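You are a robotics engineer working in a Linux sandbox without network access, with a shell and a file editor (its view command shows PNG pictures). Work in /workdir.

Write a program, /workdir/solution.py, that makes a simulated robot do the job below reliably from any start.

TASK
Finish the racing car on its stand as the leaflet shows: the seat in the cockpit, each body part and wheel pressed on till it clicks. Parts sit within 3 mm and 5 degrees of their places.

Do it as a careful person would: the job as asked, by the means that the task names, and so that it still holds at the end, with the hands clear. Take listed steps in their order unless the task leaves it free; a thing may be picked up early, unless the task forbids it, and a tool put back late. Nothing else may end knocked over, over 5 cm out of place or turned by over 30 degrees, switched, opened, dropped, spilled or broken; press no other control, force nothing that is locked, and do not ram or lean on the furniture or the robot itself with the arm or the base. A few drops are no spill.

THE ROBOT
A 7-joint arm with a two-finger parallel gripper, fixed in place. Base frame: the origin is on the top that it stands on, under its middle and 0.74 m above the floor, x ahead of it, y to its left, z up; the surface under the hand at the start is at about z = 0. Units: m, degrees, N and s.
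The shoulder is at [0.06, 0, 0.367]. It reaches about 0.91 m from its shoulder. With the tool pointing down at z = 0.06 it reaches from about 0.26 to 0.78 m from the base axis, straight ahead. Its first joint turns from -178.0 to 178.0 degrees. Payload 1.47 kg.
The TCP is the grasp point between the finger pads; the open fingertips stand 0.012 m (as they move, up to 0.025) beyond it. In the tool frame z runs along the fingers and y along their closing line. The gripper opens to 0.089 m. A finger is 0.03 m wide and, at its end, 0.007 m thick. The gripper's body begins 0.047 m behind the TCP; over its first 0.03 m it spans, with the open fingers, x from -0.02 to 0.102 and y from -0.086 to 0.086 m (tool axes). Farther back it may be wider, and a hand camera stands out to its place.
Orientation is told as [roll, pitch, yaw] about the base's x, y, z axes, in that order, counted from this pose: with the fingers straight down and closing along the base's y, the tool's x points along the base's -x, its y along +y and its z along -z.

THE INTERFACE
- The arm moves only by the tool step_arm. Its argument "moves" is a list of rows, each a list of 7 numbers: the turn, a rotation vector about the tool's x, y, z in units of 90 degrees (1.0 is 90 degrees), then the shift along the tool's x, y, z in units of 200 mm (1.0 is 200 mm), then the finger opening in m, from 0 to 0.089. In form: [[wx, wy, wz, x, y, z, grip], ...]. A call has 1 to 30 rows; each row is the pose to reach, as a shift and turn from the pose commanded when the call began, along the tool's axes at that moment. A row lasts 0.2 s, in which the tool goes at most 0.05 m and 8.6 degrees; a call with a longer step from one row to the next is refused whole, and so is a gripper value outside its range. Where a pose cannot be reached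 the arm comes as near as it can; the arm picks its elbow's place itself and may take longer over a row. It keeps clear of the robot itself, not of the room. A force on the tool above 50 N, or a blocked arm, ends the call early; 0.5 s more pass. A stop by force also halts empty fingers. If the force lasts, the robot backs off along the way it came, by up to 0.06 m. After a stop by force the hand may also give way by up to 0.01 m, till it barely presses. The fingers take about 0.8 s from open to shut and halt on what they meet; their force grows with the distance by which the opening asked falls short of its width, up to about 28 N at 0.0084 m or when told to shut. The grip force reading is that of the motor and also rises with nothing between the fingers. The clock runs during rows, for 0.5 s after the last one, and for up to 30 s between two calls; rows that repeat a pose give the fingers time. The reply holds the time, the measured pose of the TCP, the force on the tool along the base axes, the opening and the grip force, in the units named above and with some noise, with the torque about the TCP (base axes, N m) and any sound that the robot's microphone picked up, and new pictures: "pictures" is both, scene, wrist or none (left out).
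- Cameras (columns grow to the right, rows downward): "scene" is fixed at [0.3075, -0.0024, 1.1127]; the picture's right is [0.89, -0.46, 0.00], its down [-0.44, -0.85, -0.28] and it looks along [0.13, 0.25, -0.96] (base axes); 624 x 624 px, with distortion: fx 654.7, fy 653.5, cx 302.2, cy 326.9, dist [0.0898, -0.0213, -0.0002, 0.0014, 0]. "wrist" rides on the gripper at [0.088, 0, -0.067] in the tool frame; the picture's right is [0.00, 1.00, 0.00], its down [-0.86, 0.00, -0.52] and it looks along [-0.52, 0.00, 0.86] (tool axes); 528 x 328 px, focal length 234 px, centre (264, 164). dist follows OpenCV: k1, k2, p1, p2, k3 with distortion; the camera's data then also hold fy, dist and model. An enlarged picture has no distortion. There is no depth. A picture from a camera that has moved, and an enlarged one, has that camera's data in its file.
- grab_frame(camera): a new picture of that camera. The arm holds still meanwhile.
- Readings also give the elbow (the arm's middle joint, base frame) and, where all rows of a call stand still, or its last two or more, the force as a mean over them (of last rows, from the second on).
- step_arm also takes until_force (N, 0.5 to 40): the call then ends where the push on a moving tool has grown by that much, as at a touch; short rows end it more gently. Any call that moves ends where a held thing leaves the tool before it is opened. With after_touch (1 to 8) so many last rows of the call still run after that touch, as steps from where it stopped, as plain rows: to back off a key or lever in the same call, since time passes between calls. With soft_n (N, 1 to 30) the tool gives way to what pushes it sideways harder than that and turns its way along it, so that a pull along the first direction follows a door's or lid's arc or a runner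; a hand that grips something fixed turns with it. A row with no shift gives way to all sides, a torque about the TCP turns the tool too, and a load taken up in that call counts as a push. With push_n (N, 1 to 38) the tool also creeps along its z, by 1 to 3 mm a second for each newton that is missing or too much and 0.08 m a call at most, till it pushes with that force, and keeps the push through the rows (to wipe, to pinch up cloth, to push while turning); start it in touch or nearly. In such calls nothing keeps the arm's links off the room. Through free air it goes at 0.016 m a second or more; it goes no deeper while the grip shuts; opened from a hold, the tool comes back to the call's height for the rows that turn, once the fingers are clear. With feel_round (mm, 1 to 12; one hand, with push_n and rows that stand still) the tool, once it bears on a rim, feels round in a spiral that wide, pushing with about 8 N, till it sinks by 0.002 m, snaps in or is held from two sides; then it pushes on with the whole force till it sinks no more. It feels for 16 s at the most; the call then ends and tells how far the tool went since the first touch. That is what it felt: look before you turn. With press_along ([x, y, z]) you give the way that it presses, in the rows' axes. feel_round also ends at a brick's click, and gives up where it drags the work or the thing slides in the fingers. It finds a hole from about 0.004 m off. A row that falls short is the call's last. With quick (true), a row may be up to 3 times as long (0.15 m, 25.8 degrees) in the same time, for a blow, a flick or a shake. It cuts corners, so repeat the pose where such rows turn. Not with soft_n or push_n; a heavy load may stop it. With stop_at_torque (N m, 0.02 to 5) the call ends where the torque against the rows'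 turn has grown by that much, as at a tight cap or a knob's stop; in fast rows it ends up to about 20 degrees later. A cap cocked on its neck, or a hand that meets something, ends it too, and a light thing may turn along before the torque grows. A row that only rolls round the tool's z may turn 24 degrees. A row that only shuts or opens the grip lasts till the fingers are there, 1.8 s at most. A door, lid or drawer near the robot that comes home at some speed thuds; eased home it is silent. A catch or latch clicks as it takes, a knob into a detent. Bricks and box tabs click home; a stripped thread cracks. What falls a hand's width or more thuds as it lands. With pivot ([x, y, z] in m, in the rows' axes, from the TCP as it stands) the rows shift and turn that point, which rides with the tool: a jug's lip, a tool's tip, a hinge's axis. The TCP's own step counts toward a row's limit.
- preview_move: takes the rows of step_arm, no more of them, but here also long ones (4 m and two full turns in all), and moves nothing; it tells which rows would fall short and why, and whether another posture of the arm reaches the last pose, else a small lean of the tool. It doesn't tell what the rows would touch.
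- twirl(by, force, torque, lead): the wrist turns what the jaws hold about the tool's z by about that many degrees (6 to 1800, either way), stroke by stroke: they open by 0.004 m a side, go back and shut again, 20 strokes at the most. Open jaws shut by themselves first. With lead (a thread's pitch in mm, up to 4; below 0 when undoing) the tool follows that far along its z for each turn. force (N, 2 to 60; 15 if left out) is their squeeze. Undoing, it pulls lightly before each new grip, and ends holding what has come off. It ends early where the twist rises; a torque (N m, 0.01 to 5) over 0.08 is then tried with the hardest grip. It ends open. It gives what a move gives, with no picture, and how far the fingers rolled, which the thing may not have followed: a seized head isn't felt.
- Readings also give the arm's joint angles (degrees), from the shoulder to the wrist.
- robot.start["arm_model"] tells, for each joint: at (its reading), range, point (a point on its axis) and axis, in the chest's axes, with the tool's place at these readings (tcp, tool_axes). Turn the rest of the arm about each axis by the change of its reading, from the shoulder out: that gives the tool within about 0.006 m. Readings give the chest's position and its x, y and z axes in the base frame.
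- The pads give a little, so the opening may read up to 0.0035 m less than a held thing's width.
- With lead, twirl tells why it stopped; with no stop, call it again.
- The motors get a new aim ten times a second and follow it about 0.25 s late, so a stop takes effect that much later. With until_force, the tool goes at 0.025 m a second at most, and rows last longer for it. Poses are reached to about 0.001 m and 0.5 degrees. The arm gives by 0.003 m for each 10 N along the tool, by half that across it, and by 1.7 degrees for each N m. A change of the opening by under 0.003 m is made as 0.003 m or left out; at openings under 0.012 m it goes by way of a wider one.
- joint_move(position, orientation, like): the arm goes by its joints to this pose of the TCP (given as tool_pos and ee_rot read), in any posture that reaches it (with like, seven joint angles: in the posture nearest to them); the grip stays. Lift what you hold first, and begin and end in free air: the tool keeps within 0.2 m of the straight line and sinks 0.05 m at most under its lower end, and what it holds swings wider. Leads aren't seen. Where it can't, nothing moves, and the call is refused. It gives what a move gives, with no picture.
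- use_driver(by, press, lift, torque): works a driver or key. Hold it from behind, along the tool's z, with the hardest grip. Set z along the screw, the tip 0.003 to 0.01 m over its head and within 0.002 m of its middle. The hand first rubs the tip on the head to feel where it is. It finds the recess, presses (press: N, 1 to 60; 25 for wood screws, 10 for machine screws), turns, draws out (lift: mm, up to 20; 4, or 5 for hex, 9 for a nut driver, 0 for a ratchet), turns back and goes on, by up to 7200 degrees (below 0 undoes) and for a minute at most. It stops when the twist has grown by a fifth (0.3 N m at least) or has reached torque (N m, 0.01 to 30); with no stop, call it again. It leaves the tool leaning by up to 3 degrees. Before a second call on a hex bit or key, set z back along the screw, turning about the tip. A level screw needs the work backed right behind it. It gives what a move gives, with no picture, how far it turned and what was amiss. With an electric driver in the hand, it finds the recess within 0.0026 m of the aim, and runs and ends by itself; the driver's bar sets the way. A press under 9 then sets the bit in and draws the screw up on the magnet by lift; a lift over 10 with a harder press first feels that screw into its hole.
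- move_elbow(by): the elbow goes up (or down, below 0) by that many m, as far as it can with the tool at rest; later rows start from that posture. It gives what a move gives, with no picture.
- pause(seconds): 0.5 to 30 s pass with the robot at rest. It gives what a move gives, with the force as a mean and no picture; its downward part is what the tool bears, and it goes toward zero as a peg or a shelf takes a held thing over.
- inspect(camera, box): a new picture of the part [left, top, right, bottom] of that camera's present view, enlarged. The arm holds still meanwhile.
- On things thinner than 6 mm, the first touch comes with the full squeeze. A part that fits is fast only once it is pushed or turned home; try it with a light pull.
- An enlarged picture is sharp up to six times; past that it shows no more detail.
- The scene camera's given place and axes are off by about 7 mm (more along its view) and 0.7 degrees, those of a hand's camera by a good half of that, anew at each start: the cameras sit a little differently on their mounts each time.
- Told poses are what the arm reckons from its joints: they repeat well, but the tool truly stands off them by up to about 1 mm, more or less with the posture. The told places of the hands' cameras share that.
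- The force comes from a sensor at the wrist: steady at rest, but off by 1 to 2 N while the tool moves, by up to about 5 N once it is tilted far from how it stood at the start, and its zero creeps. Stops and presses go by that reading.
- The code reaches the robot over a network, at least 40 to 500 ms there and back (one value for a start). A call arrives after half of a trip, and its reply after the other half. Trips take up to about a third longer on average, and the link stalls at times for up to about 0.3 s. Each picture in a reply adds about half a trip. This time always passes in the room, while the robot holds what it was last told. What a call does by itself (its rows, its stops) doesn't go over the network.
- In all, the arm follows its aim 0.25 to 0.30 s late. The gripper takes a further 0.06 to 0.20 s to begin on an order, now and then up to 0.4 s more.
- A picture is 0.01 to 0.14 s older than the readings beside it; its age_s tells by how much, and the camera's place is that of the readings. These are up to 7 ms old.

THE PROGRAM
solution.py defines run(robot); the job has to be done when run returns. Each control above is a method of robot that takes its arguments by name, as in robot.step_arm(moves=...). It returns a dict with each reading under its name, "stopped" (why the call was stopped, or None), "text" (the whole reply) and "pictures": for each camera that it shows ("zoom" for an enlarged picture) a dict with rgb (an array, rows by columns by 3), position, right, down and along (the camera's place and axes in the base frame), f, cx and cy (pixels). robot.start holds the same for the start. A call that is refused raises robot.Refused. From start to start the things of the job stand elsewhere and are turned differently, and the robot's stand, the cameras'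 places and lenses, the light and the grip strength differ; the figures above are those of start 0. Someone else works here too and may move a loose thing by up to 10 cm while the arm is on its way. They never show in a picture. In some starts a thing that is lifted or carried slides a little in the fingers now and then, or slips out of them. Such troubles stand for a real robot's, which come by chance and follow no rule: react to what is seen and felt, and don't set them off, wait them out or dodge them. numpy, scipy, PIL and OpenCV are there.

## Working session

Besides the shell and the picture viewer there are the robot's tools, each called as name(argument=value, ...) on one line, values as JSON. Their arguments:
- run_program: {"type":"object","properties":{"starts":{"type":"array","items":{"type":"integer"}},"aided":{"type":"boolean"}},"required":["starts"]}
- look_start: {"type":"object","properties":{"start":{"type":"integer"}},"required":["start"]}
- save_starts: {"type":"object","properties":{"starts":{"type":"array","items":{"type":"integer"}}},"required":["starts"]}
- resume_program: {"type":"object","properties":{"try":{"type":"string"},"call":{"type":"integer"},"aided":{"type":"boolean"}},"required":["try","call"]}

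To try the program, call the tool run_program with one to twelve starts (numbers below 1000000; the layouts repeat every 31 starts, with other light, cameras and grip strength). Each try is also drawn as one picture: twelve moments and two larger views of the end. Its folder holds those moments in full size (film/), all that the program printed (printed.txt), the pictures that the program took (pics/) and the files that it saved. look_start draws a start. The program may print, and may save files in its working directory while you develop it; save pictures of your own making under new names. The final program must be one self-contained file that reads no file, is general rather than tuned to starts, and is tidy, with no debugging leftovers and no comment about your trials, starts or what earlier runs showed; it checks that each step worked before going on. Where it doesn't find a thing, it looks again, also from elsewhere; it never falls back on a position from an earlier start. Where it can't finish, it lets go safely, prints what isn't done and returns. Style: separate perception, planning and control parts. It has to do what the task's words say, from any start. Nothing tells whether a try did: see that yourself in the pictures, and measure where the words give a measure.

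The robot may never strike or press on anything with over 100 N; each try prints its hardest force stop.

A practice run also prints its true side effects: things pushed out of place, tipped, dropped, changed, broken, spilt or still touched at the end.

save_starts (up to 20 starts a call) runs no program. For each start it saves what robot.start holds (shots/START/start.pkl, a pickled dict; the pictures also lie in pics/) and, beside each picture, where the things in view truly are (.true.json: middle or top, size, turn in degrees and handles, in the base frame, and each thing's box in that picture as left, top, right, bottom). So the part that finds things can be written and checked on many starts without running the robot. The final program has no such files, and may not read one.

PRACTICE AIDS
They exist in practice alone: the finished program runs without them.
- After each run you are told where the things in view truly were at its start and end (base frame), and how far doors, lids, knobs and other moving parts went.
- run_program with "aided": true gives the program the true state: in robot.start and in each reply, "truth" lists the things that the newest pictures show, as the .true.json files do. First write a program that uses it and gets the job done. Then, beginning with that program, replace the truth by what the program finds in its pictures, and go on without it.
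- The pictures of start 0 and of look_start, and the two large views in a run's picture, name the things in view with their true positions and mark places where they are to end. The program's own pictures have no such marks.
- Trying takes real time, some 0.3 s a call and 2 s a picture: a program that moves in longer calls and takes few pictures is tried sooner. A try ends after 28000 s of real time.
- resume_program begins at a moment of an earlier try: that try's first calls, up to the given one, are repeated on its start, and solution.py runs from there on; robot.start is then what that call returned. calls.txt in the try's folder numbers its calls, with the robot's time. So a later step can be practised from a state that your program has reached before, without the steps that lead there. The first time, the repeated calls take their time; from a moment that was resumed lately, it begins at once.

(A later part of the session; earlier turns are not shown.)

```bash
cd /workdir; cat src/45_lookout.py src/50_routes.py
```

```text
# ======================================================================
# Perception: the hand's camera and what is known of the bench
# ======================================================================

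ANY_STUFF = ["white", "teal", "yellow", "red", "dark"]
# How far things may be from where they are thought to be: three shifts (m) and three turns (rad).
CAR_LEEWAY = [0.6 * MM] * 3 + [0.002] * 3
JUST_GRIPPED = (2 * MM, 1.5 * MM, 0.15 * MM, 0.004, 0.003, 0.04)
ASKEW = (4 * MM, 2 * MM, 4 * MM, 0.1, 0.15, 0.1)
SLID = (3 * MM, 0.3 * MM, 3 * MM, 0.01, 0.1, 0.01)


class Lookout:
    """Takes the pictures, and keeps track of the car, the leaflet and the loose parts."""

    def __init__(self, robot, arm):
        self.robot, self.arm = robot, arm
        self.first = View(robot.start["pictures"]["wrist"])
        self.camera = inverse(arm.tool) @ self.first.told
        self.mount = np.eye(4)
        self.car = self.leaflet = None
        self.loose, self.cradles = [], []
        self.to_do = list(STEPS)
        self.may_be_tipped = set()

    def look(self):
        return View(self.robot.grab_frame(camera="wrist")["pictures"]["wrist"], self.mount)

    def close_up(self, points, border):
        """An enlarged view that takes in the points with a border (m) round them."""
        seen = carry(inverse(self.arm.tool @ self.camera @ self.mount), points)
        pixels, size = self.first.pixels(seen).clip(0, self.first.size), self.first.size
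        wanted = np.ptp(pixels, axis=0) + 2 * border * self.first.f / max(seen[:, 2].mean(), 0.05)
        half = size / 2 * np.clip((wanted / size).max(), 1 / 6, 1)
        middle = ((pixels.min(0) + pixels.max(0)) / 2).clip(half, size - half)
        box = np.r_[middle - half, middle + half].round().astype(int).tolist()
        return View(self.robot.inspect(camera="wrist", box=box)["pictures"]["zoom"], self.mount)

    def view_of(self, body):
        return self.close_up(np.concatenate(body.points), 0.025)

    def tool_in(self, view):
        return view.told @ inverse(self.camera)

    def fingers_in(self, view):
        return fingers(self.tool_in(view), self.arm.opening)

    def around(self, but=None):
        return [body for body in [ROBOT_STAND, self.leaflet] + self.loose if body is not None and body is not but]

    def obstacles(self, but=None):
        """Everything beside the car that the hand has to keep off."""
        return self.around(but) + self.cradles

    def known(self, view, but=None):
        """Everything that a view is expected to show."""
        return [self.car, self.fingers_in(view)] + self.around(but)

    def calibrate(self, views):
        """Finds the camera's true place on the hand and the car's on the table, from views of the bare chassis."""
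        level = shift(*self.car.pose[:2, 3], 0) @ turn(EZ, heading(self.car.pose))
        hands = {view: self.fingers_in(view) for view in views}
        numbers, support, _ = adjust(
            CHASSIS, views, lambda numbers, view: inverse(view.told @ nudge(numbers[:6])) @ level @ nudge(numbers[6:]),
            lambda numbers, view: [(hands[view].solids, inverse(view.told @ nudge(numbers[:6])) @ hands[view].pose)],
            [0.005, 0.005, 0.008, 0.007, 0.007, 0.007, 0.01, 0.01, 0.3 * MM, 0.001, 0.001, 0.02],
            (0.016, 0.012, 0.008, 0.005, 0.003, 0.0015, 0.001))
        if support > 0.55:
            self.mount, self.car = nudge(numbers[:6]), self.car.at(level @ nudge(numbers[6:]))
            for view in views:
                view.camera = view.told @ self.mount
        return support > 0.55

    # ---- the loose parts

    def place_of(self, part):
        """The first free place on the car that takes a part like this."""
        return next(where for where in self.to_do if where.part == part.name)

    def missing(self):
        names = [where.part for where in self.to_do]
        for body in self.loose:
            names.remove(body.name)
        return names

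    def take_stock(self, view, near=None, but=None):
        """Forgets the parts that are gone from their spots, and looks closely at anything new while some are missing."""
        for body in list(self.loose):
            if body is not but and view.overlooks(body.middle) and self.is_gone(body, view):
                self.loose.remove(body)
        near = self.car.middle if near is None else near
        patches = Evidence(view, self.known(view)).patches(ANY_STUFF, 0.015, 150, 12000)
        for spot, width in sorted(patches, key=lambda patch: math.dist(patch[0], near)):
            if self.missing() and view.overlooks(spot) and self.may_hold_part(spot) and width < 0.25:
                self.examine(spot, width)

    def is_gone(self, body, view):
        """Whether a part's spot is in sight, and shows nothing like it or shows it better a little way off."""
        pixels = view.project(np.concatenate(body.points))
        if not view.holds(pixels).all():
            return False
        evidence = Evidence(view, self.known(view, but=body))
        if evidence.open[pixels[:, 1].astype(int), pixels[:, 0].astype(int)].mean() < 0.6:
            return False
        area, share, _ = evidence.judge([body], 2 * MM)[0]
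        best, _, slid = evidence.judge([body], 0.03)[0]
        return share < 0.1 or (best > 1.3 * area + 60 and slid.off(body) > 6 * MM)

    def may_hold_part(self, spot):
        across, along, _ = carry(inverse(self.car.pose), spot)
        return abs(across) < 0.5 and -0.5 < along < 0.36 and within_reach(spot, 0.92)

    def lying(self, names):
        """The ways in which these parts may be lying."""
        return [body for name in sorted(set(names))
                for body in (resting(name) + propped(name) if name in self.may_be_tipped else resting(name)[:1])]

    def examine(self, spot, width):
        """Takes a close-up of a patch and notes the parts that it is made of."""
        half = max(width / 2, 0.03)
        close = self.close_up(spot + half * np.array([EX, -EX, EY, -EY]), 0.02)
        for _ in range(3):
            left = [(patch, size) for patch, size in Evidence(close, self.known(close)).patches(ANY_STUFF, 0.015, 120, 12000)
                    if math.dist(patch, spot) < half]
            if not left or not self.missing():
                return
            body, _ = recognise(close, *max(left, key=lambda patch: patch[1]), self.lying(self.missing()), self.known(close))
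            if body is None:
                return
            self.loose.append(body)

    def note_cradles(self):
        """Marks the cradles that the wheels stand in."""
        self.cradles = [Body("cradle", CRADLE, shift(*body.middle[:2], 0) @ turn(EZ, heading(body.pose)))
                        for body in self.loose if is_wheel(body)]

    def refine(self, part):
        """The loose part as a close-up from near by shows it, or None where it isn't there."""
        view = self.view_of(part)
        known = self.known(view, but=part)
        body, support = fit(part, [view], known, leeway(part), (0.005, 0.003, 0.0015, 0.001))
        if support < 0.65:
            other, its_support = recognise(view, part.middle, 0.0, self.lying([part.name]), known)
            body, support = (other, its_support) if its_support > support + 0.1 else (body, support)
        share = max([share for _, share, _ in Evidence(view, known).judge([body], 0)], default=0.0)
        self.loose.remove(part)
        if support < 0.4 or support + share / 2 < 0.62:
            return None
        self.loose.append(facing_right(body, view) if is_wheel(body) else body)
        return self.loose[-1]

    # ---- parts in the hand and on the car

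    def fit_load(self, view, load, spreads, reach):
        """A part in the fingers fitted to a view, in the tool's axes, with the share of its outline that shows."""
        tool = self.tool_in(view)
        body, support = fit(load.at(tool @ load.pose), [view], self.known(view), spreads,
                            (reach, reach / 2, 0.0015, 0.001), tool)
        return in_hand(body, tool), support

    def load_taken(self, load):
        """A part as it has settled between the fingers that just shut on it; None if that doesn't show."""
        view = self.view_of(load.at(self.arm.tool @ load.pose))
        fits = (self.fit_load(view, load, *leave) for leave in ((JUST_GRIPPED, 3 * MM), (ASKEW, 6 * MM)))
        return next((body for body, support in fits if support > 0.5), None)

    def load_in(self, view, load):
        """A carried part as a view shows it, whether it has slid in the fingers or not; None if it doesn't show."""
        seen, support = self.fit_load(view, load, JUST_GRIPPED, 2 * MM)
        if support > 0.6 and agree(seen.pose, load.pose, 0.6 * MM, 1.0):
            return load
        slides = itertools.product(np.arange(-12, 13, 6) * MM, (-6 * MM, 0, 6 * MM), range(-24, 25, 12))
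        guesses = [load.at(shift(x, 0, z) @ turn(EY, angle) @ load.pose) for x, z, angle in slides]
        fits = [(seen, support)] + [self.fit_load(view, guess, SLID, 4 * MM) for guess in guesses]
        seen, support = max(fits, key=lambda found: found[1] - np.dot(apart(found[0].pose, load.pose), (8, 0.008)))
        return seen if support > 0.45 else None

    def car_seen_in(self, view, part):
        """The car as it appears from where the arm stands now, with a part before it."""
        car, support = fit(self.car, [view], [self.fingers_in(view), part] + self.around(), CAR_LEEWAY, (0.002, 0.001, 0.001))
        return car if support > 0.4 else self.car

    def part_on_car(self, where):
        """The part as it is seen at its place, and whether it sits as it should; None where it isn't seen there."""
        expected = Body(where.part, SHAPES[where.part], self.car.pose @ where.pose)
        view = self.view_of(expected)
        car = self.car_seen_in(view, expected)
        expected = expected.at(car.pose @ where.pose)
        spreads = [2 * MM, 0.7 * MM, 0.7 * MM] if is_wheel(expected) else [0.7 * MM, 0.7 * MM, 2 * MM]
        body, support = fit(expected, [view], [self.fingers_in(view), car] + self.around(), spreads + [0.03] * 3,
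                            (0.005, 0.003, 0.0015, 0.001), car.pose)
        body = spun_towards(body, EZ) if is_wheel(body) else body
        if where.part == "seat":
            within, beside = Evidence(view, []).colour_round(expected, "yellow")
            return (expected, True) if within > 250 and beside < 70 else (None, False)
        return (body, agree(expected.pose, body.pose, 3 * MM, 5)) if support > 0.45 else (None, False)

    def note_mounted(self, where):
        added = [Solid(solid.stuff, carry(where.pose, solid.points) / MM, solid.plain) for solid in SHAPES[where.part]]
        self.car = Body("car", self.car.solids + added, self.car.pose)
        self.to_do = [other for other in self.to_do if other is not where]


# ======================================================================
# Planning: tool poses and the ways between them
# ======================================================================

POINTING_DOWN = pose(np.diag([-1.0, 1.0, -1.0]))
SHOULDER = np.array([0.06, 0.0, 0.367])
# How far the wrist may be from the shoulder, and how near to the upright through it.
WRIST_REACH, WRIST_NEAR = 0.642, 0.175
JOINT_MARGINS = np.array([3, 3, 3, 2, 3, 3, 12])
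TRAVEL_HEIGHT, LOOKOUT_HEIGHT = 0.16, 0.42
OVER_PARTS, WHEEL_LIFT = 0.06, (AXLE_HEIGHT - 21) * MM


def tool_pose(position, angles):
    roll, pitch, yaw = angles
    return shift(position) @ turn(EZ, yaw) @ turn(EY, pitch) @ turn(EX, roll) @ POINTING_DOWN


def tool_angles(tool):
    axes = tool @ POINTING_DOWN
    return np.degrees([math.atan2(axes[2, 1], axes[2, 2]), -math.asin(axes[2, 0]), math.atan2(axes[1, 0], axes[0, 0])])


def bearing(point):
    return math.degrees(math.atan2(point[1] - SHOULDER[1], point[0] - SHOULDER[0]))


def from_polar(azimuth, radius, height, twist, lean_side=0.0, lean_in=0.0):
    """A tool pose as the arm sees it. The last joint runs from end to end as the twist goes from 0 to 360."""
    lean = pose(rotation(np.radians([lean_side, lean_in, 0.0])))
    return (shift(*SHOULDER[:2], 0) @ turn(EZ, azimuth) @ shift(radius, 0, height) @ lean @ turn(EZ, -twist)
            @ POINTING_DOWN)


def to_polar(tool):
    azimuth = bearing(tool[:3, 3])
    axes = turn(EZ, -azimuth) @ tool @ POINTING_DOWN
    hinge, degrees = hinge_between(EZ, axes[:3, 2])
    lean = hinge * math.radians(degrees)
    twist = -heading(rotation(-lean) @ axes[:3, :3]) % 360
    return np.array([azimuth, math.dist(tool[:2, 3], SHOULDER[:2]), tool[2, 3], twist, *np.degrees(lean[:2])])


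class Joints:
    """The arm's chain of joints, from the model that the robot gives."""

    def __init__(self, start):
        model = start["arm_model"]
        chest = pose(np.transpose(start["chest axes"]), start["chest position"])
        self.readings, self.limits = np.array(model["at"]), np.array(model["range"])
        self.points, self.axes = carry(chest, model["point"]), np.array(model["axis"]) @ chest[:3, :3].T
        self.tool = chest @ pose(np.transpose(model["tool_axes"]), model["tcp"])

    def chain(self, angles):
        """The tool's pose, and a point on each joint's axis with that axis."""
        link, points, axes = np.eye(4), [], []
        for point, axis, change in zip(self.points, self.axes, np.radians(angles - self.readings)):
            points.append(carry(link, point))
            axes.append(link[:3, :3] @ axis)
            spin = rotation(axis * change)
            link = link @ pose(spin, point - spin @ point)
        return link @ self.tool, np.array(points), np.array(axes)

    def solve(self, tool):
        """Joint angles for a tool pose, with the elbow up and well inside every range; None if there are none."""
        azimuth, radius, _, twist, _, _ = to_polar(tool)
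        angles = np.array([azimuth, 110 * radius - 40, 0, 205 - 190 * radius, 0, 35, twist - 180])
        for attempt in range(25):
            reached, points, axes = self.chain(angles)
            miss = np.r_[tool[:3, 3] - reached[:3, 3], 0.3 * rotation_vector(tool @ inverse(reached))]
            if np.linalg.norm(miss) < 0.5 * MM and attempt > 3:
                inside = (angles > self.limits[:, 0] + JOINT_MARGINS) & (angles < self.limits[:, 1] - JOINT_MARGINS)
                reach = points[4] - SHOULDER
                return angles if inside.all() and math.hypot(*reach) < WRIST_REACH and math.hypot(*reach[:2]) > WRIST_NEAR else None
            rates = np.r_[np.cross(axes, reached[:3, 3] - points).T, 0.3 * axes.T]
            undo = rates.T @ np.linalg.inv(rates @ rates.T + 1e-4 * np.eye(6))
            settle = -np.radians(angles) * [0, 0, 0.5, 0, 0.1, 0, 0] * (attempt < 12)
            change = undo @ (miss - rates @ settle) + settle
            angles = angles + np.degrees(change) * min(1.0, 0.4 / np.abs(change).max())
        return None


def line(start, goal, stride=0.045, sweep=8.0):
    """Poses along the straight way, without the first."""
    distance, angle = apart(start, goal)
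    count = max(1, math.ceil(distance / stride), math.ceil(angle / sweep))
    step = inverse(start) @ goal
    six = np.r_[step[:3, 3], rotation_vector(step)]
    return [start @ nudge(six * k / count) for k in range(1, count + 1)]


def arc(start, goal, stride):
    """Poses along the way round the robot between two polar poses, without the first."""
    fine = [from_polar(*spot) for spot in np.linspace(start, goal, 13)]
    steps = np.array([apart(a, b) for a, b in zip(fine, fine[1:])])
    count = math.ceil(12 * (steps.max(0) / [stride, 7.8]).max())
    return [from_polar(*spot) for spot in np.linspace(start, goal, count + 1)[1:]]


def room(poses, opening, load, obstacles, enough):
    """The least gap that the hand and its load (a body in the tool's axes) keep along the poses."""
    for tool in poses:
        enough = hand(tool, opening).gap(obstacles, enough)
        if load is not None:
            enough = load.at(tool @ load.pose).gap(obstacles, enough)
        if enough < 0:
            break
    return enough


def high_enough(lows):
    """Whether the hand's solids at these heights stay off the table: the fingertips by a hair, the rest by more."""
    return (lows.min(0) > 0.5 * MM) & (np.delete(lows, FINGER_ENDS, axis=0).min(0) > 6 * MM)


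def over_table(tool, opening):
    return high_enough(hand(tool, opening).lows[:, 2])


def carrying_height(load, tools):
    """The least height for the TCP on the way with a load.

    Parts pass over whatever may lie loose on the table. Wheels come last, when the table is bare, and go at the
    height of their axles, for the farther one falls the faster it rolls off."""
    hang = max(tool[2, 3] - load.at(tool @ load.pose).low[2] for tool in tools)
    return hang + (WHEEL_LIFT if is_wheel(load) else OVER_PARTS)


def route(start, goal, opening, load, obstacles):
    """Poses from one polar pose up, round the robot and down to another, as low as leaves room; None if none does."""
    def raised(spot, height, nearest=0.0, farthest=1.0, aside=0):
        return np.r_[spot[0] + aside, np.clip(spot[1], nearest, farthest), max(spot[2], height), spot[3:]]

    heights, stride = [TRAVEL_HEIGHT, 0.22, 0.28, 0.36], 0.044
    if load is not None:
        lowest = carrying_height(load, [from_polar(*start), from_polar(*goal)])
        heights = [*np.arange(lowest, TRAVEL_HEIGHT, 0.02), *np.maximum(heights, lowest)]
        stride = 0.012 if is_wheel(load) else 0.02
    near = np.abs(start - goal)[[0, 3]].max() < 25
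    for margin, aside, height in itertools.product((0.012, 0.004), (0, -12, 12), heights):
        first, last = (raised(spot, min(height, max(TRAVEL_HEIGHT, heights[0]))) for spot in (start, goal))
        ways = [[first, last]] if near else []
        ways += [[first, *(raised(spot, height, 0.3, farthest, aside) for spot in (start, goal)), last]
                 for farthest in (0.66, 0.5, 0.42, 0.34) if height < 0.3 or farthest < 0.45]
        for way in ways:
            middle = [tool for a, b in zip(way, way[1:]) for tool in arc(a, b, stride)]
            if room([from_polar(*first)] + middle, opening, load, obstacles, margin) >= margin:
                return arc(start, first, stride) + middle + arc(last, goal, stride)
    return None
```

```bash
cd /workdir; cat src/10_geometry.py src/20_shapes.py
```

```text
import contextlib
import functools
import itertools
import math
from collections import Counter, namedtuple

import cv2
import numpy as np
from scipy.spatial import ConvexHull

MM = 0.001
EX, EY, EZ = np.eye(3)


# ======================================================================
# Geometry: poses are 4 x 4 matrices, things are unions of convex solids
# ======================================================================

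def pose(rotation=np.eye(3), position=(0.0, 0.0, 0.0)):
    matrix = np.eye(4)
    matrix[:3, :3], matrix[:3, 3] = rotation, position
    return matrix


def shift(*xyz):
    return pose(position=xyz[0] if len(xyz) == 1 else xyz)


def unit(vectors):
    return vectors / np.maximum(np.linalg.norm(vectors, axis=-1, keepdims=True), 1e-12)


def rotation(vector):
    return cv2.Rodrigues(np.array(vector, float))[0]


def rotation_vector(matrix):
    return cv2.Rodrigues(np.ascontiguousarray(matrix[:3, :3]))[0].ravel()


def turn(axis, degrees):
    return pose(rotation(np.asarray(axis) * math.radians(degrees)))


def hinge_between(first, second):
    """Axis and degrees of the least turn that takes one unit vector to another."""
    axis = np.cross(first, second)
    if np.linalg.norm(axis) < 1e-6:
        axis = np.cross(first, EX if abs(first[0]) < 0.9 else EY)
    return axis / np.linalg.norm(axis), math.degrees(math.acos(np.clip(first @ second, -1.0, 1.0)))


def turn_onto(first, second):
    return turn(*hinge_between(first, second))


def nudge(six):
    """The pose for three shifts followed by a rotation vector."""
    return pose(rotation(six[3:6]), six[:3])


def inverse(matrix):
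    return pose(matrix[:3, :3].T, -matrix[:3, :3].T @ matrix[:3, 3])


def carry(matrix, points):
    return np.asarray(points) @ matrix[:3, :3].T + matrix[:3, 3]


def heading(matrix):
    """Degrees by which a pose's y axis is turned about the vertical."""
    return math.degrees(math.atan2(-matrix[0, 1], matrix[1, 1]))


def apart(first, second):
    """Distance (m) and angle (degrees) between two poses."""
    step = inverse(first) @ second
    return np.linalg.norm(step[:3, 3]), math.degrees(np.linalg.norm(rotation_vector(step)))


def agree(first, second, distance, degrees):
    return bool(np.less(apart(first, second), (distance, degrees)).all())


def wrap(degrees):
    return (degrees + 180.0) % 360.0 - 180.0


class Solid:
    """A convex piece, given by points in mm. Its outline is matched to pictures unless it is plain."""

    def __init__(self, stuff, points, plain=False):
        self.stuff, self.plain = stuff, plain
        self.points = np.array(points, float) * MM
        self.planes = np.unique(ConvexHull(self.points).equations.round(7), axis=0)
        self.middle = (self.points.min(0) + self.points.max(0)) / 2
        self.radius = np.linalg.norm(self.points - self.middle, axis=1).max()

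    def hit(self, eye, rays):
        """How far each ray from the eye runs till it enters the solid; infinite where it misses."""
        gaps = self.planes[:, :3] @ eye + self.planes[:, 3]
        rates = rays @ self.planes[:, :3].T
        rates[np.abs(rates) < 1e-9] = 1e-9
        runs = -gaps / rates
        enter = np.where(rates < 0, runs, 0.0).max(1)
        leave = np.where(rates > 0, runs, np.inf).min(1)
        return np.where(enter < leave, enter, np.inf)

    def gap(self, points):
        """How far all the points lie outside one and the same face."""
        return ((points @ self.planes[:, :3].T).min(0) + self.planes[:, 3]).max()


class Body:
    """A named shape at a pose."""

    def __init__(self, name, solids, where=np.eye(4)):
        self.name, self.solids, self.pose = name, solids, where
        self.points = [carry(where, solid.points) for solid in solids]
        self.lows = np.array([points.min(0) for points in self.points])
        self.highs = np.array([points.max(0) for points in self.points])
        self.low, self.high = self.lows.min(0), self.highs.max(0)
        self.middle = (self.low + self.high) / 2

    def at(self, where):
        return Body(self.name, self.solids, where)

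    def off(self, other):
        """How far the same shape at another pose is off this one, at its farthest point."""
        return np.linalg.norm(np.concatenate(self.points) - np.concatenate(other.points), axis=1).max()

    def gap(self, others, enough):
        """A lower bound on the distance from the other bodies, negative in a clash; at most what is enough."""
        least = enough
        for other in others:
            if max((other.low - self.high).max(), (self.low - other.high).max()) >= least:
                continue
            boxes = np.maximum(other.lows - self.highs[:, None], self.lows[:, None] - other.highs).max(2)
            into_own, into_other = inverse(self.pose), inverse(other.pose)
            for mine, theirs in np.argwhere(boxes < least):
                gap = max(boxes[mine, theirs], self.solids[mine].gap(carry(into_own, other.points[theirs])))
                if gap < least:
                    least = min(least, max(gap, other.solids[theirs].gap(carry(into_other, self.points[mine]))))
        return least


def corners(x, y, z, bevel=0.0):
    """Corner points of a box with these ranges, its edges cut by the bevel."""
    if not bevel:
        return list(itertools.product(x, y, z))
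    inner = [(low + bevel, high - bevel) for low, high in (x, y, z)]
    return corners(x, *inner[1:]) + corners(inner[0], y, inner[2]) + corners(*inner[:2], z)


def prism(x, outline):
    """Points of an outline in y and z, drawn out over a range of x."""
    return [(side, y, z) for side in x for y, z in outline]


def lathe(y, z, profile, sides=20):
    """Points of a round piece along x through (y, z); the profile lists (x, radius)."""
    angles = np.arange(sides) * 2 * math.pi / sides
    return [(x, y + r * math.cos(a), z + r * math.sin(a)) for x, r in profile for a in angles]


def loft(stations, squareness):
    """Points of a shell on a flat foot; the stations list (y, left, right, height)."""
    angles = np.radians([0, 6, 18, 32, 45, 58, 72, 84, 90])
    arch = np.c_[np.cos(angles), np.sin(angles)].clip(0) ** (2 / squareness)
    arch = np.r_[arch, arch[:-1] * [-1, 1]]
    return [((left + right) / 2 + (right - left) / 2 * across, y, height * up)
            for y, left, right, height in stations for across, up in arch]


def mirrored(points):
    return [(-x, y, z) for x, y, z in points]


def both_sides(stuff, points, plain=False):
    return [Solid(stuff, points, plain), Solid(stuff, mirrored(points), plain)]


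# ======================================================================
# The kit, in mm. The car's nose points along -y; parts stand on z = 0
# ======================================================================

def span(half, middle=0.0):
    return middle - half, middle + half


def stud(x, y, z):
    return (corners(span(3, x), span(7, y), (z, z + 4.9)) + corners(span(1.5, x), span(5.5, y), (z + 6.4,)))


def axle(y, collar):
    """Collar, stub and wishbones on both sides; the collar's outer face stands at x = collar."""
    wishbones = corners((10,), span(19, y), (33, 48)) + corners((collar - 5,), span(3, y), span(3, AXLE_HEIGHT))
    return (both_sides("dark", lathe(y, AXLE_HEIGHT, [(collar - 4.75, 5.9), (collar, 5.9)]))
            + both_sides("steel", lathe(y, AXLE_HEIGHT, [(collar, 2.9), (collar + 12.3, 2.9)], 8), plain=True)
            + both_sides("dark", wishbones, plain=True))


def tyre(ring, half):
    return ([Solid("dark", lathe(0, 0, [(-half, 18.4), (2 - half, 20.9), (half - 2, 20.9), (half, 18.4)], 32))]
            + both_sides(ring, lathe(0, 0, [(half - 0.1, 18.05), (half + 0.05, 18.05)], 24))
            + both_sides("dark", lathe(0, 0, [(half - 0.1, 15.25), (half + 0.1, 15.25)], 24))
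            + [Solid("gold", lathe(0, 0, [(half, HUB_RADIUS), (half + 0.15, HUB_RADIUS)], 16), plain=True)])


def symmetric_loft(stations, squareness):
    return loft([(y, -half, half, height) for y, half, height in stations], squareness)


AXLE_HEIGHT, HUB_RADIUS = 49.6, 12.5
FRONT_AXLE, REAR_AXLE = -82.7, 93.3
FLOOR_PLAN = [(16, -50.6), (41.9, -20.7), (41.9, 57.2), (16, 69.1)]
CHASSIS = [
    Solid("dark", corners(span(7.9), (-144.6, -100), (29.0, 32.7), 0.4)),
    Solid("dark", corners(span(11.85), (-102.5, -38.8), (31.0, 49.5), 1.1)),
    Solid("dark", corners(span(14.8), (5.4, 113.0), (30.7, 49.3), 1.1)),
    Solid("dark", corners(span(9.9), (110, 139.15), (33.5, 49.3), 1.1)),
    Solid("dark", [(side * x, y, z) for x, y in FLOOR_PLAN for side in (-1, 1) for z in (30.7, 33.25)]),
    Solid("brown", corners(span(33.9), (-73.7, 76.0), (0, 9.1), 0.4)),
    Solid("teal", corners(span(15), (-38.8, -32.15), (33.25, 55.5), 0.9)),
    Solid("teal", corners(span(15), (0.55, 5.4), (33.25, 55.5), 0.9)),
    Solid("teal", corners(span(14), (-37, 4), (33.25, 36.0)), plain=True),
    *both_sides("teal", corners((10.4, 15), (-38.8, 5.4), (33.25, 55.5), 0.9)),
    *[Solid("white", stud(*at)) for at in [(0, -130.8, 32.7), (0, -72.75, 49.5), (0, 41.3, 49.3), (0, 125.25, 49.3),
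                                           (28.55, 17.3, 33.25), (-28.55, 17.3, 33.25)]],
    *axle(FRONT_AXLE, 39.9),
    *axle(REAR_AXLE, 35.9),
]
SEAT = [
    Solid("yellow", corners(span(9.9), span(15.85), (0, 8.85), 0.9)),
    Solid("yellow", prism(span(9), [(0.15, 8.5), (15.85, 8.5), (15.9, 34.8), (15, 35.7), (9.7, 35.7), (8.8, 34.8)])
          + prism(span(9.9), [(1.05, 8.5), (14.95, 8.5), (15, 34.8), (9.7, 34.8)])),
]
POD = loft([(y, -12.8, outer, height) for y, outer, height in [
    (-28.4, 10.9, 20.1), (-25.4, 12.15, 22.5), (-19.3, 12.6, 23.05), (-8.1, 12.65, 22.6), (2, 12.6, 21.75),
    (10.15, 10.7, 19.3), (18.3, 7.5, 15.9), (28.4, -0.1, 9.45)]], 4.7)
NOSE = symmetric_loft([(-50.3, 4.3, 4.5), (-44.3, 6.1, 6.9), (-34.2, 7.85, 9.8), (-20.1, 9.5, 12.85), (0, 11.1, 15.7),
                       (25.2, 12.5, 17.4), (50.3, 13.6, 17.85)], 4.9)
COWL = symmetric_loft([(-50.45, 13.15, 32.9), (-46.4, 14.15, 35.2), (-38.4, 14.7, 35.2), (-26.2, 14.65, 33.0),
                       (-12.1, 14.55, 29.4), (5, 12.9, 23.05), (28.3, 9.85, 14.3), (50.45, 6.05, 6.9)], 4.2)
AEROFOIL = [
    Solid("white", corners(span(8), (-9.6, 12.3), (0, 13), 0.7)),
    *both_sides("white", prism((8, 49.9), [(-13.3, 0.65), (-13.3, 1.65), (3.35, 3.6), (3.35, 2.1)])),
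    *both_sides("teal", prism((13.1, 49.9), [(3.4, 4.65), (3.4, 3.45), (12.8, 9.3), (12.8, 10.5)])),
    *both_sides("white", prism((49.9, 52.3), [(-14.45, 0), (14, 0), (14.2, 14.8), (-2.2, 13.2), (-14.45, 6.1)])),
]
SPOILER = [
    *both_sides("teal", prism((26.1, 28.25), [(-7, 0), (9.5, 0), (13.55, 19), (13.6, 40.7), (-13.1, 38.7), (-13.1, 20.2)])),
    Solid("white", prism(span(26.1), [(-11.15, 28.85), (-11.15, 28.5), (1.45, 31.65), (1.45, 32.0)])),
    Solid("white", prism(span(26.1), [(1.9, 33.15), (1.9, 32.8), (12.55, 38.75), (12.55, 39.1)])),
    Solid("dark", corners(span(7.9), (-12.05, 9.5), (0, 9.9), 0.6)),
    Solid("dark", corners(span(26.1), (-6.7, 8.2), (9.1, 9.8))),
]
SHAPES = {
    "seat": SEAT, "right pod": [Solid("teal", POD)], "left pod": [Solid("teal", mirrored(POD))],
    "cowl": [Solid("white", COWL)], "aerofoil": AEROFOIL, "nose": [Solid("teal", NOSE)], "spoiler": SPOILER,
    "front wheel": tyre("yellow", 10.5), "rear wheel": tyre("red", 13.5),
}
CRADLE = [Solid("wood", corners(span(18), span(15), (0, 1.5))),
          Solid("wood", corners(span(18), (11, 15), (0, 5))), Solid("wood", corners(span(18), (-15, -11), (0, 5)))]
LEAFLET = [Solid("white", prism(span(212.5), [(-3, 0), (139, 268), (148, 268), (160, 0)]), plain=True)]
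ROBOT_STAND = Body("stand", [Solid("dark", corners((-235, 145), (-135, 225), (65, 100)), plain=True),
                             Solid("white", corners(span(75, 60), span(75), (100, 450)), plain=True)])
FULL_OPENING = 0.089
FINGER_ENDS = [0, 1, 3, 4]


def is_wheel(body):
    return body.name.endswith("wheel")


def tipped(body):
    """Degrees by which a part is off standing upright; a wheel stands on its tread."""
    if is_wheel(body):
        return math.degrees(math.asin(min(1.0, abs(body.pose[2, 0]))))
    return math.degrees(math.acos(np.clip(body.pose[2, 2], -1.0, 1.0)))


def is_upright(body):
    return tipped(body) < 10


def lies_flat(body):
    """Whether a part rests on the table alone, rather than being propped up on something."""
    slack = 3 if is_upright(body) else 9
    slant = min(hinge_between(body.pose[2, :3], rest.pose[2, :3])[1] for rest in resting(body.name))
    return body.low[2] < 3.5 * MM and min(slant, tipped(body)) < slack


def spun_towards(wheel, direction):
    """A wheel turned on its axle so that its z axis comes nearest to the direction."""
    local = wheel.pose[:3, :3].T @ direction
    return wheel.at(wheel.pose @ turn(EX, math.degrees(math.atan2(-local[1], local[2]))))


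def on_table(body):
    """The body moved so that it touches the table, with its middle over the origin."""
    return body.at(shift(*-body.middle[:2], -body.low[2]) @ body.pose)


@functools.cache
def balanced_points(name):
    """A part's outermost points, counted from its centre of mass."""
    points = np.concatenate([solid.points for solid in SHAPES[name]])
    wedges = np.concatenate([solid.points[ConvexHull(solid.points).simplices] for solid in SHAPES[name]])
    tips = np.concatenate([[solid.points.mean(0)] * len(ConvexHull(solid.points).simplices) for solid in SHAPES[name]])
    volumes = np.abs(np.linalg.det(wedges - tips[:, None]))
    return points[ConvexHull(points).vertices] - volumes @ (wedges.sum(1) + tips) / 4 / volumes.sum()


@functools.cache
def resting(name):
    """The ways in which a part can lie on the table, the upright one first."""
    part, points = Body(name, SHAPES[name]), balanced_points(name)
    downs = [-EZ]
    faces = ConvexHull(points).equations
    for down in (EX, -EX) if is_wheel(part) else faces[np.argsort(-faces[:, 3]), :3]:
        ring = [down + 0.14 * np.cross(down, way) for way in itertools.product((-0.7, 0, 0.7), repeat=3)]
        heights = (points @ np.transpose(ring / np.linalg.norm(ring, axis=1, keepdims=True))).max(0)
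        if (points @ down).max() < min(heights.min() + 1e-6, 45 * MM) and (np.array(downs) @ down).max() < 0.9:
            downs.append(down)
    return [on_table(part.at(turn_onto(down, -EZ))) for down in downs]


@functools.cache
def propped(name):
    """Rough guesses at how a part may lie when it has fallen on something: leaning on it, or on top of it."""
    leaning = [on_table(rest.at(turn(axis, angle) @ rest.pose)) for rest in resting(name)
               for axis in (EX, EY) for angle in (-30, 30)]
    return leaning + [rest.at(shift(0, 0, 0.04) @ rest.pose) for rest in resting(name)]


@functools.cache
def tumbles(name):
    """Directions in a part's axes that may point down as it is let go, such that it is sure how it comes to rest.

    Also gives for each the number of that way of lying, how far (mm) the part's middle falls for it, and the degrees
    by which it may be off without falling another way."""
    points, rests = balanced_points(name), np.array([-rest.pose[2, :3] for rest in resting(name)])
    levels, angles = np.linspace(-1, 1, 1500), np.arange(1500) * math.pi * (3 - math.sqrt(5))
    downs = starts = np.c_[np.sqrt(1 - levels ** 2)[:, None] * np.c_[np.cos(angles), np.sin(angles)], levels]
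    for stride in np.linspace(0.05, 0.005, 120):
        touching = points[(downs @ points.T).argmax(1)]
        downs = unit(downs - stride * unit(touching - downs * (touching * downs).sum(1, keepdims=True)))
    ends = np.where((downs @ rests.T).max(1) > 0.97, (downs @ rests.T).argmax(1), -1)
    starts, ends = np.r_[rests, starts], np.r_[np.arange(len(rests)), ends]
    heights = (starts @ points.T).max(1) / MM
    falls = heights - heights[ends]
    margins = np.degrees(np.arccos(np.where(ends[:, None] == ends, -1, starts @ starts.T).max(1)))
    sure = (ends >= 0) & ((margins > 14) | (falls == 0))
    return starts[sure], ends[sure], falls[sure], margins[sure]


def fingertip(opening):
    """How far the fingertips stand beyond the TCP; the fingers swing on links."""
    return math.sqrt(0.055 ** 2 - (opening / 2 - 0.009) ** 2) - 0.030


@functools.cache
def hand_solids(millimetres):
    inner, tip = millimetres / 2, fingertip(millimetres * MM) / MM
    finger = [corners(span(16), (inner, inner + 7), (tip - 52, tip)),
              corners(span(9), (inner, inner + 7), (tip - 5,)) + corners(span(9), (inner, inner + 14), (tip - 52, tip - 13)),
              corners(span(19), (max(inner - 6, 0), inner + 22), (tip - 40,))
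              + corners(span(19), (0, inner + 42), (-80, min(tip - 52, -47)))]
    rest = [corners(span(38), span(52), (-140, -70)), corners((72, 105), span(17), (-90, -54)),
            corners((30, 90), span(17), (-135, -85)), corners((-63, -38), span(25), (-125, -78)),
            corners(span(48), span(48), (-290, -140), 14)]
    return [Solid("dark", points, plain=True)
            for points in finger + [[(x, -y, z) for x, y, z in points] for points in finger] + rest]


def hand(tool, opening):
    """The gripper with its camera and wrist, in the tool's axes."""
    return Body("hand", hand_solids(round(opening / MM)), tool)


def fingers(tool, opening):
    """The part of the hand that its camera sees."""
    return Body("hand", hand_solids(round(opening / MM))[:6], tool)
```

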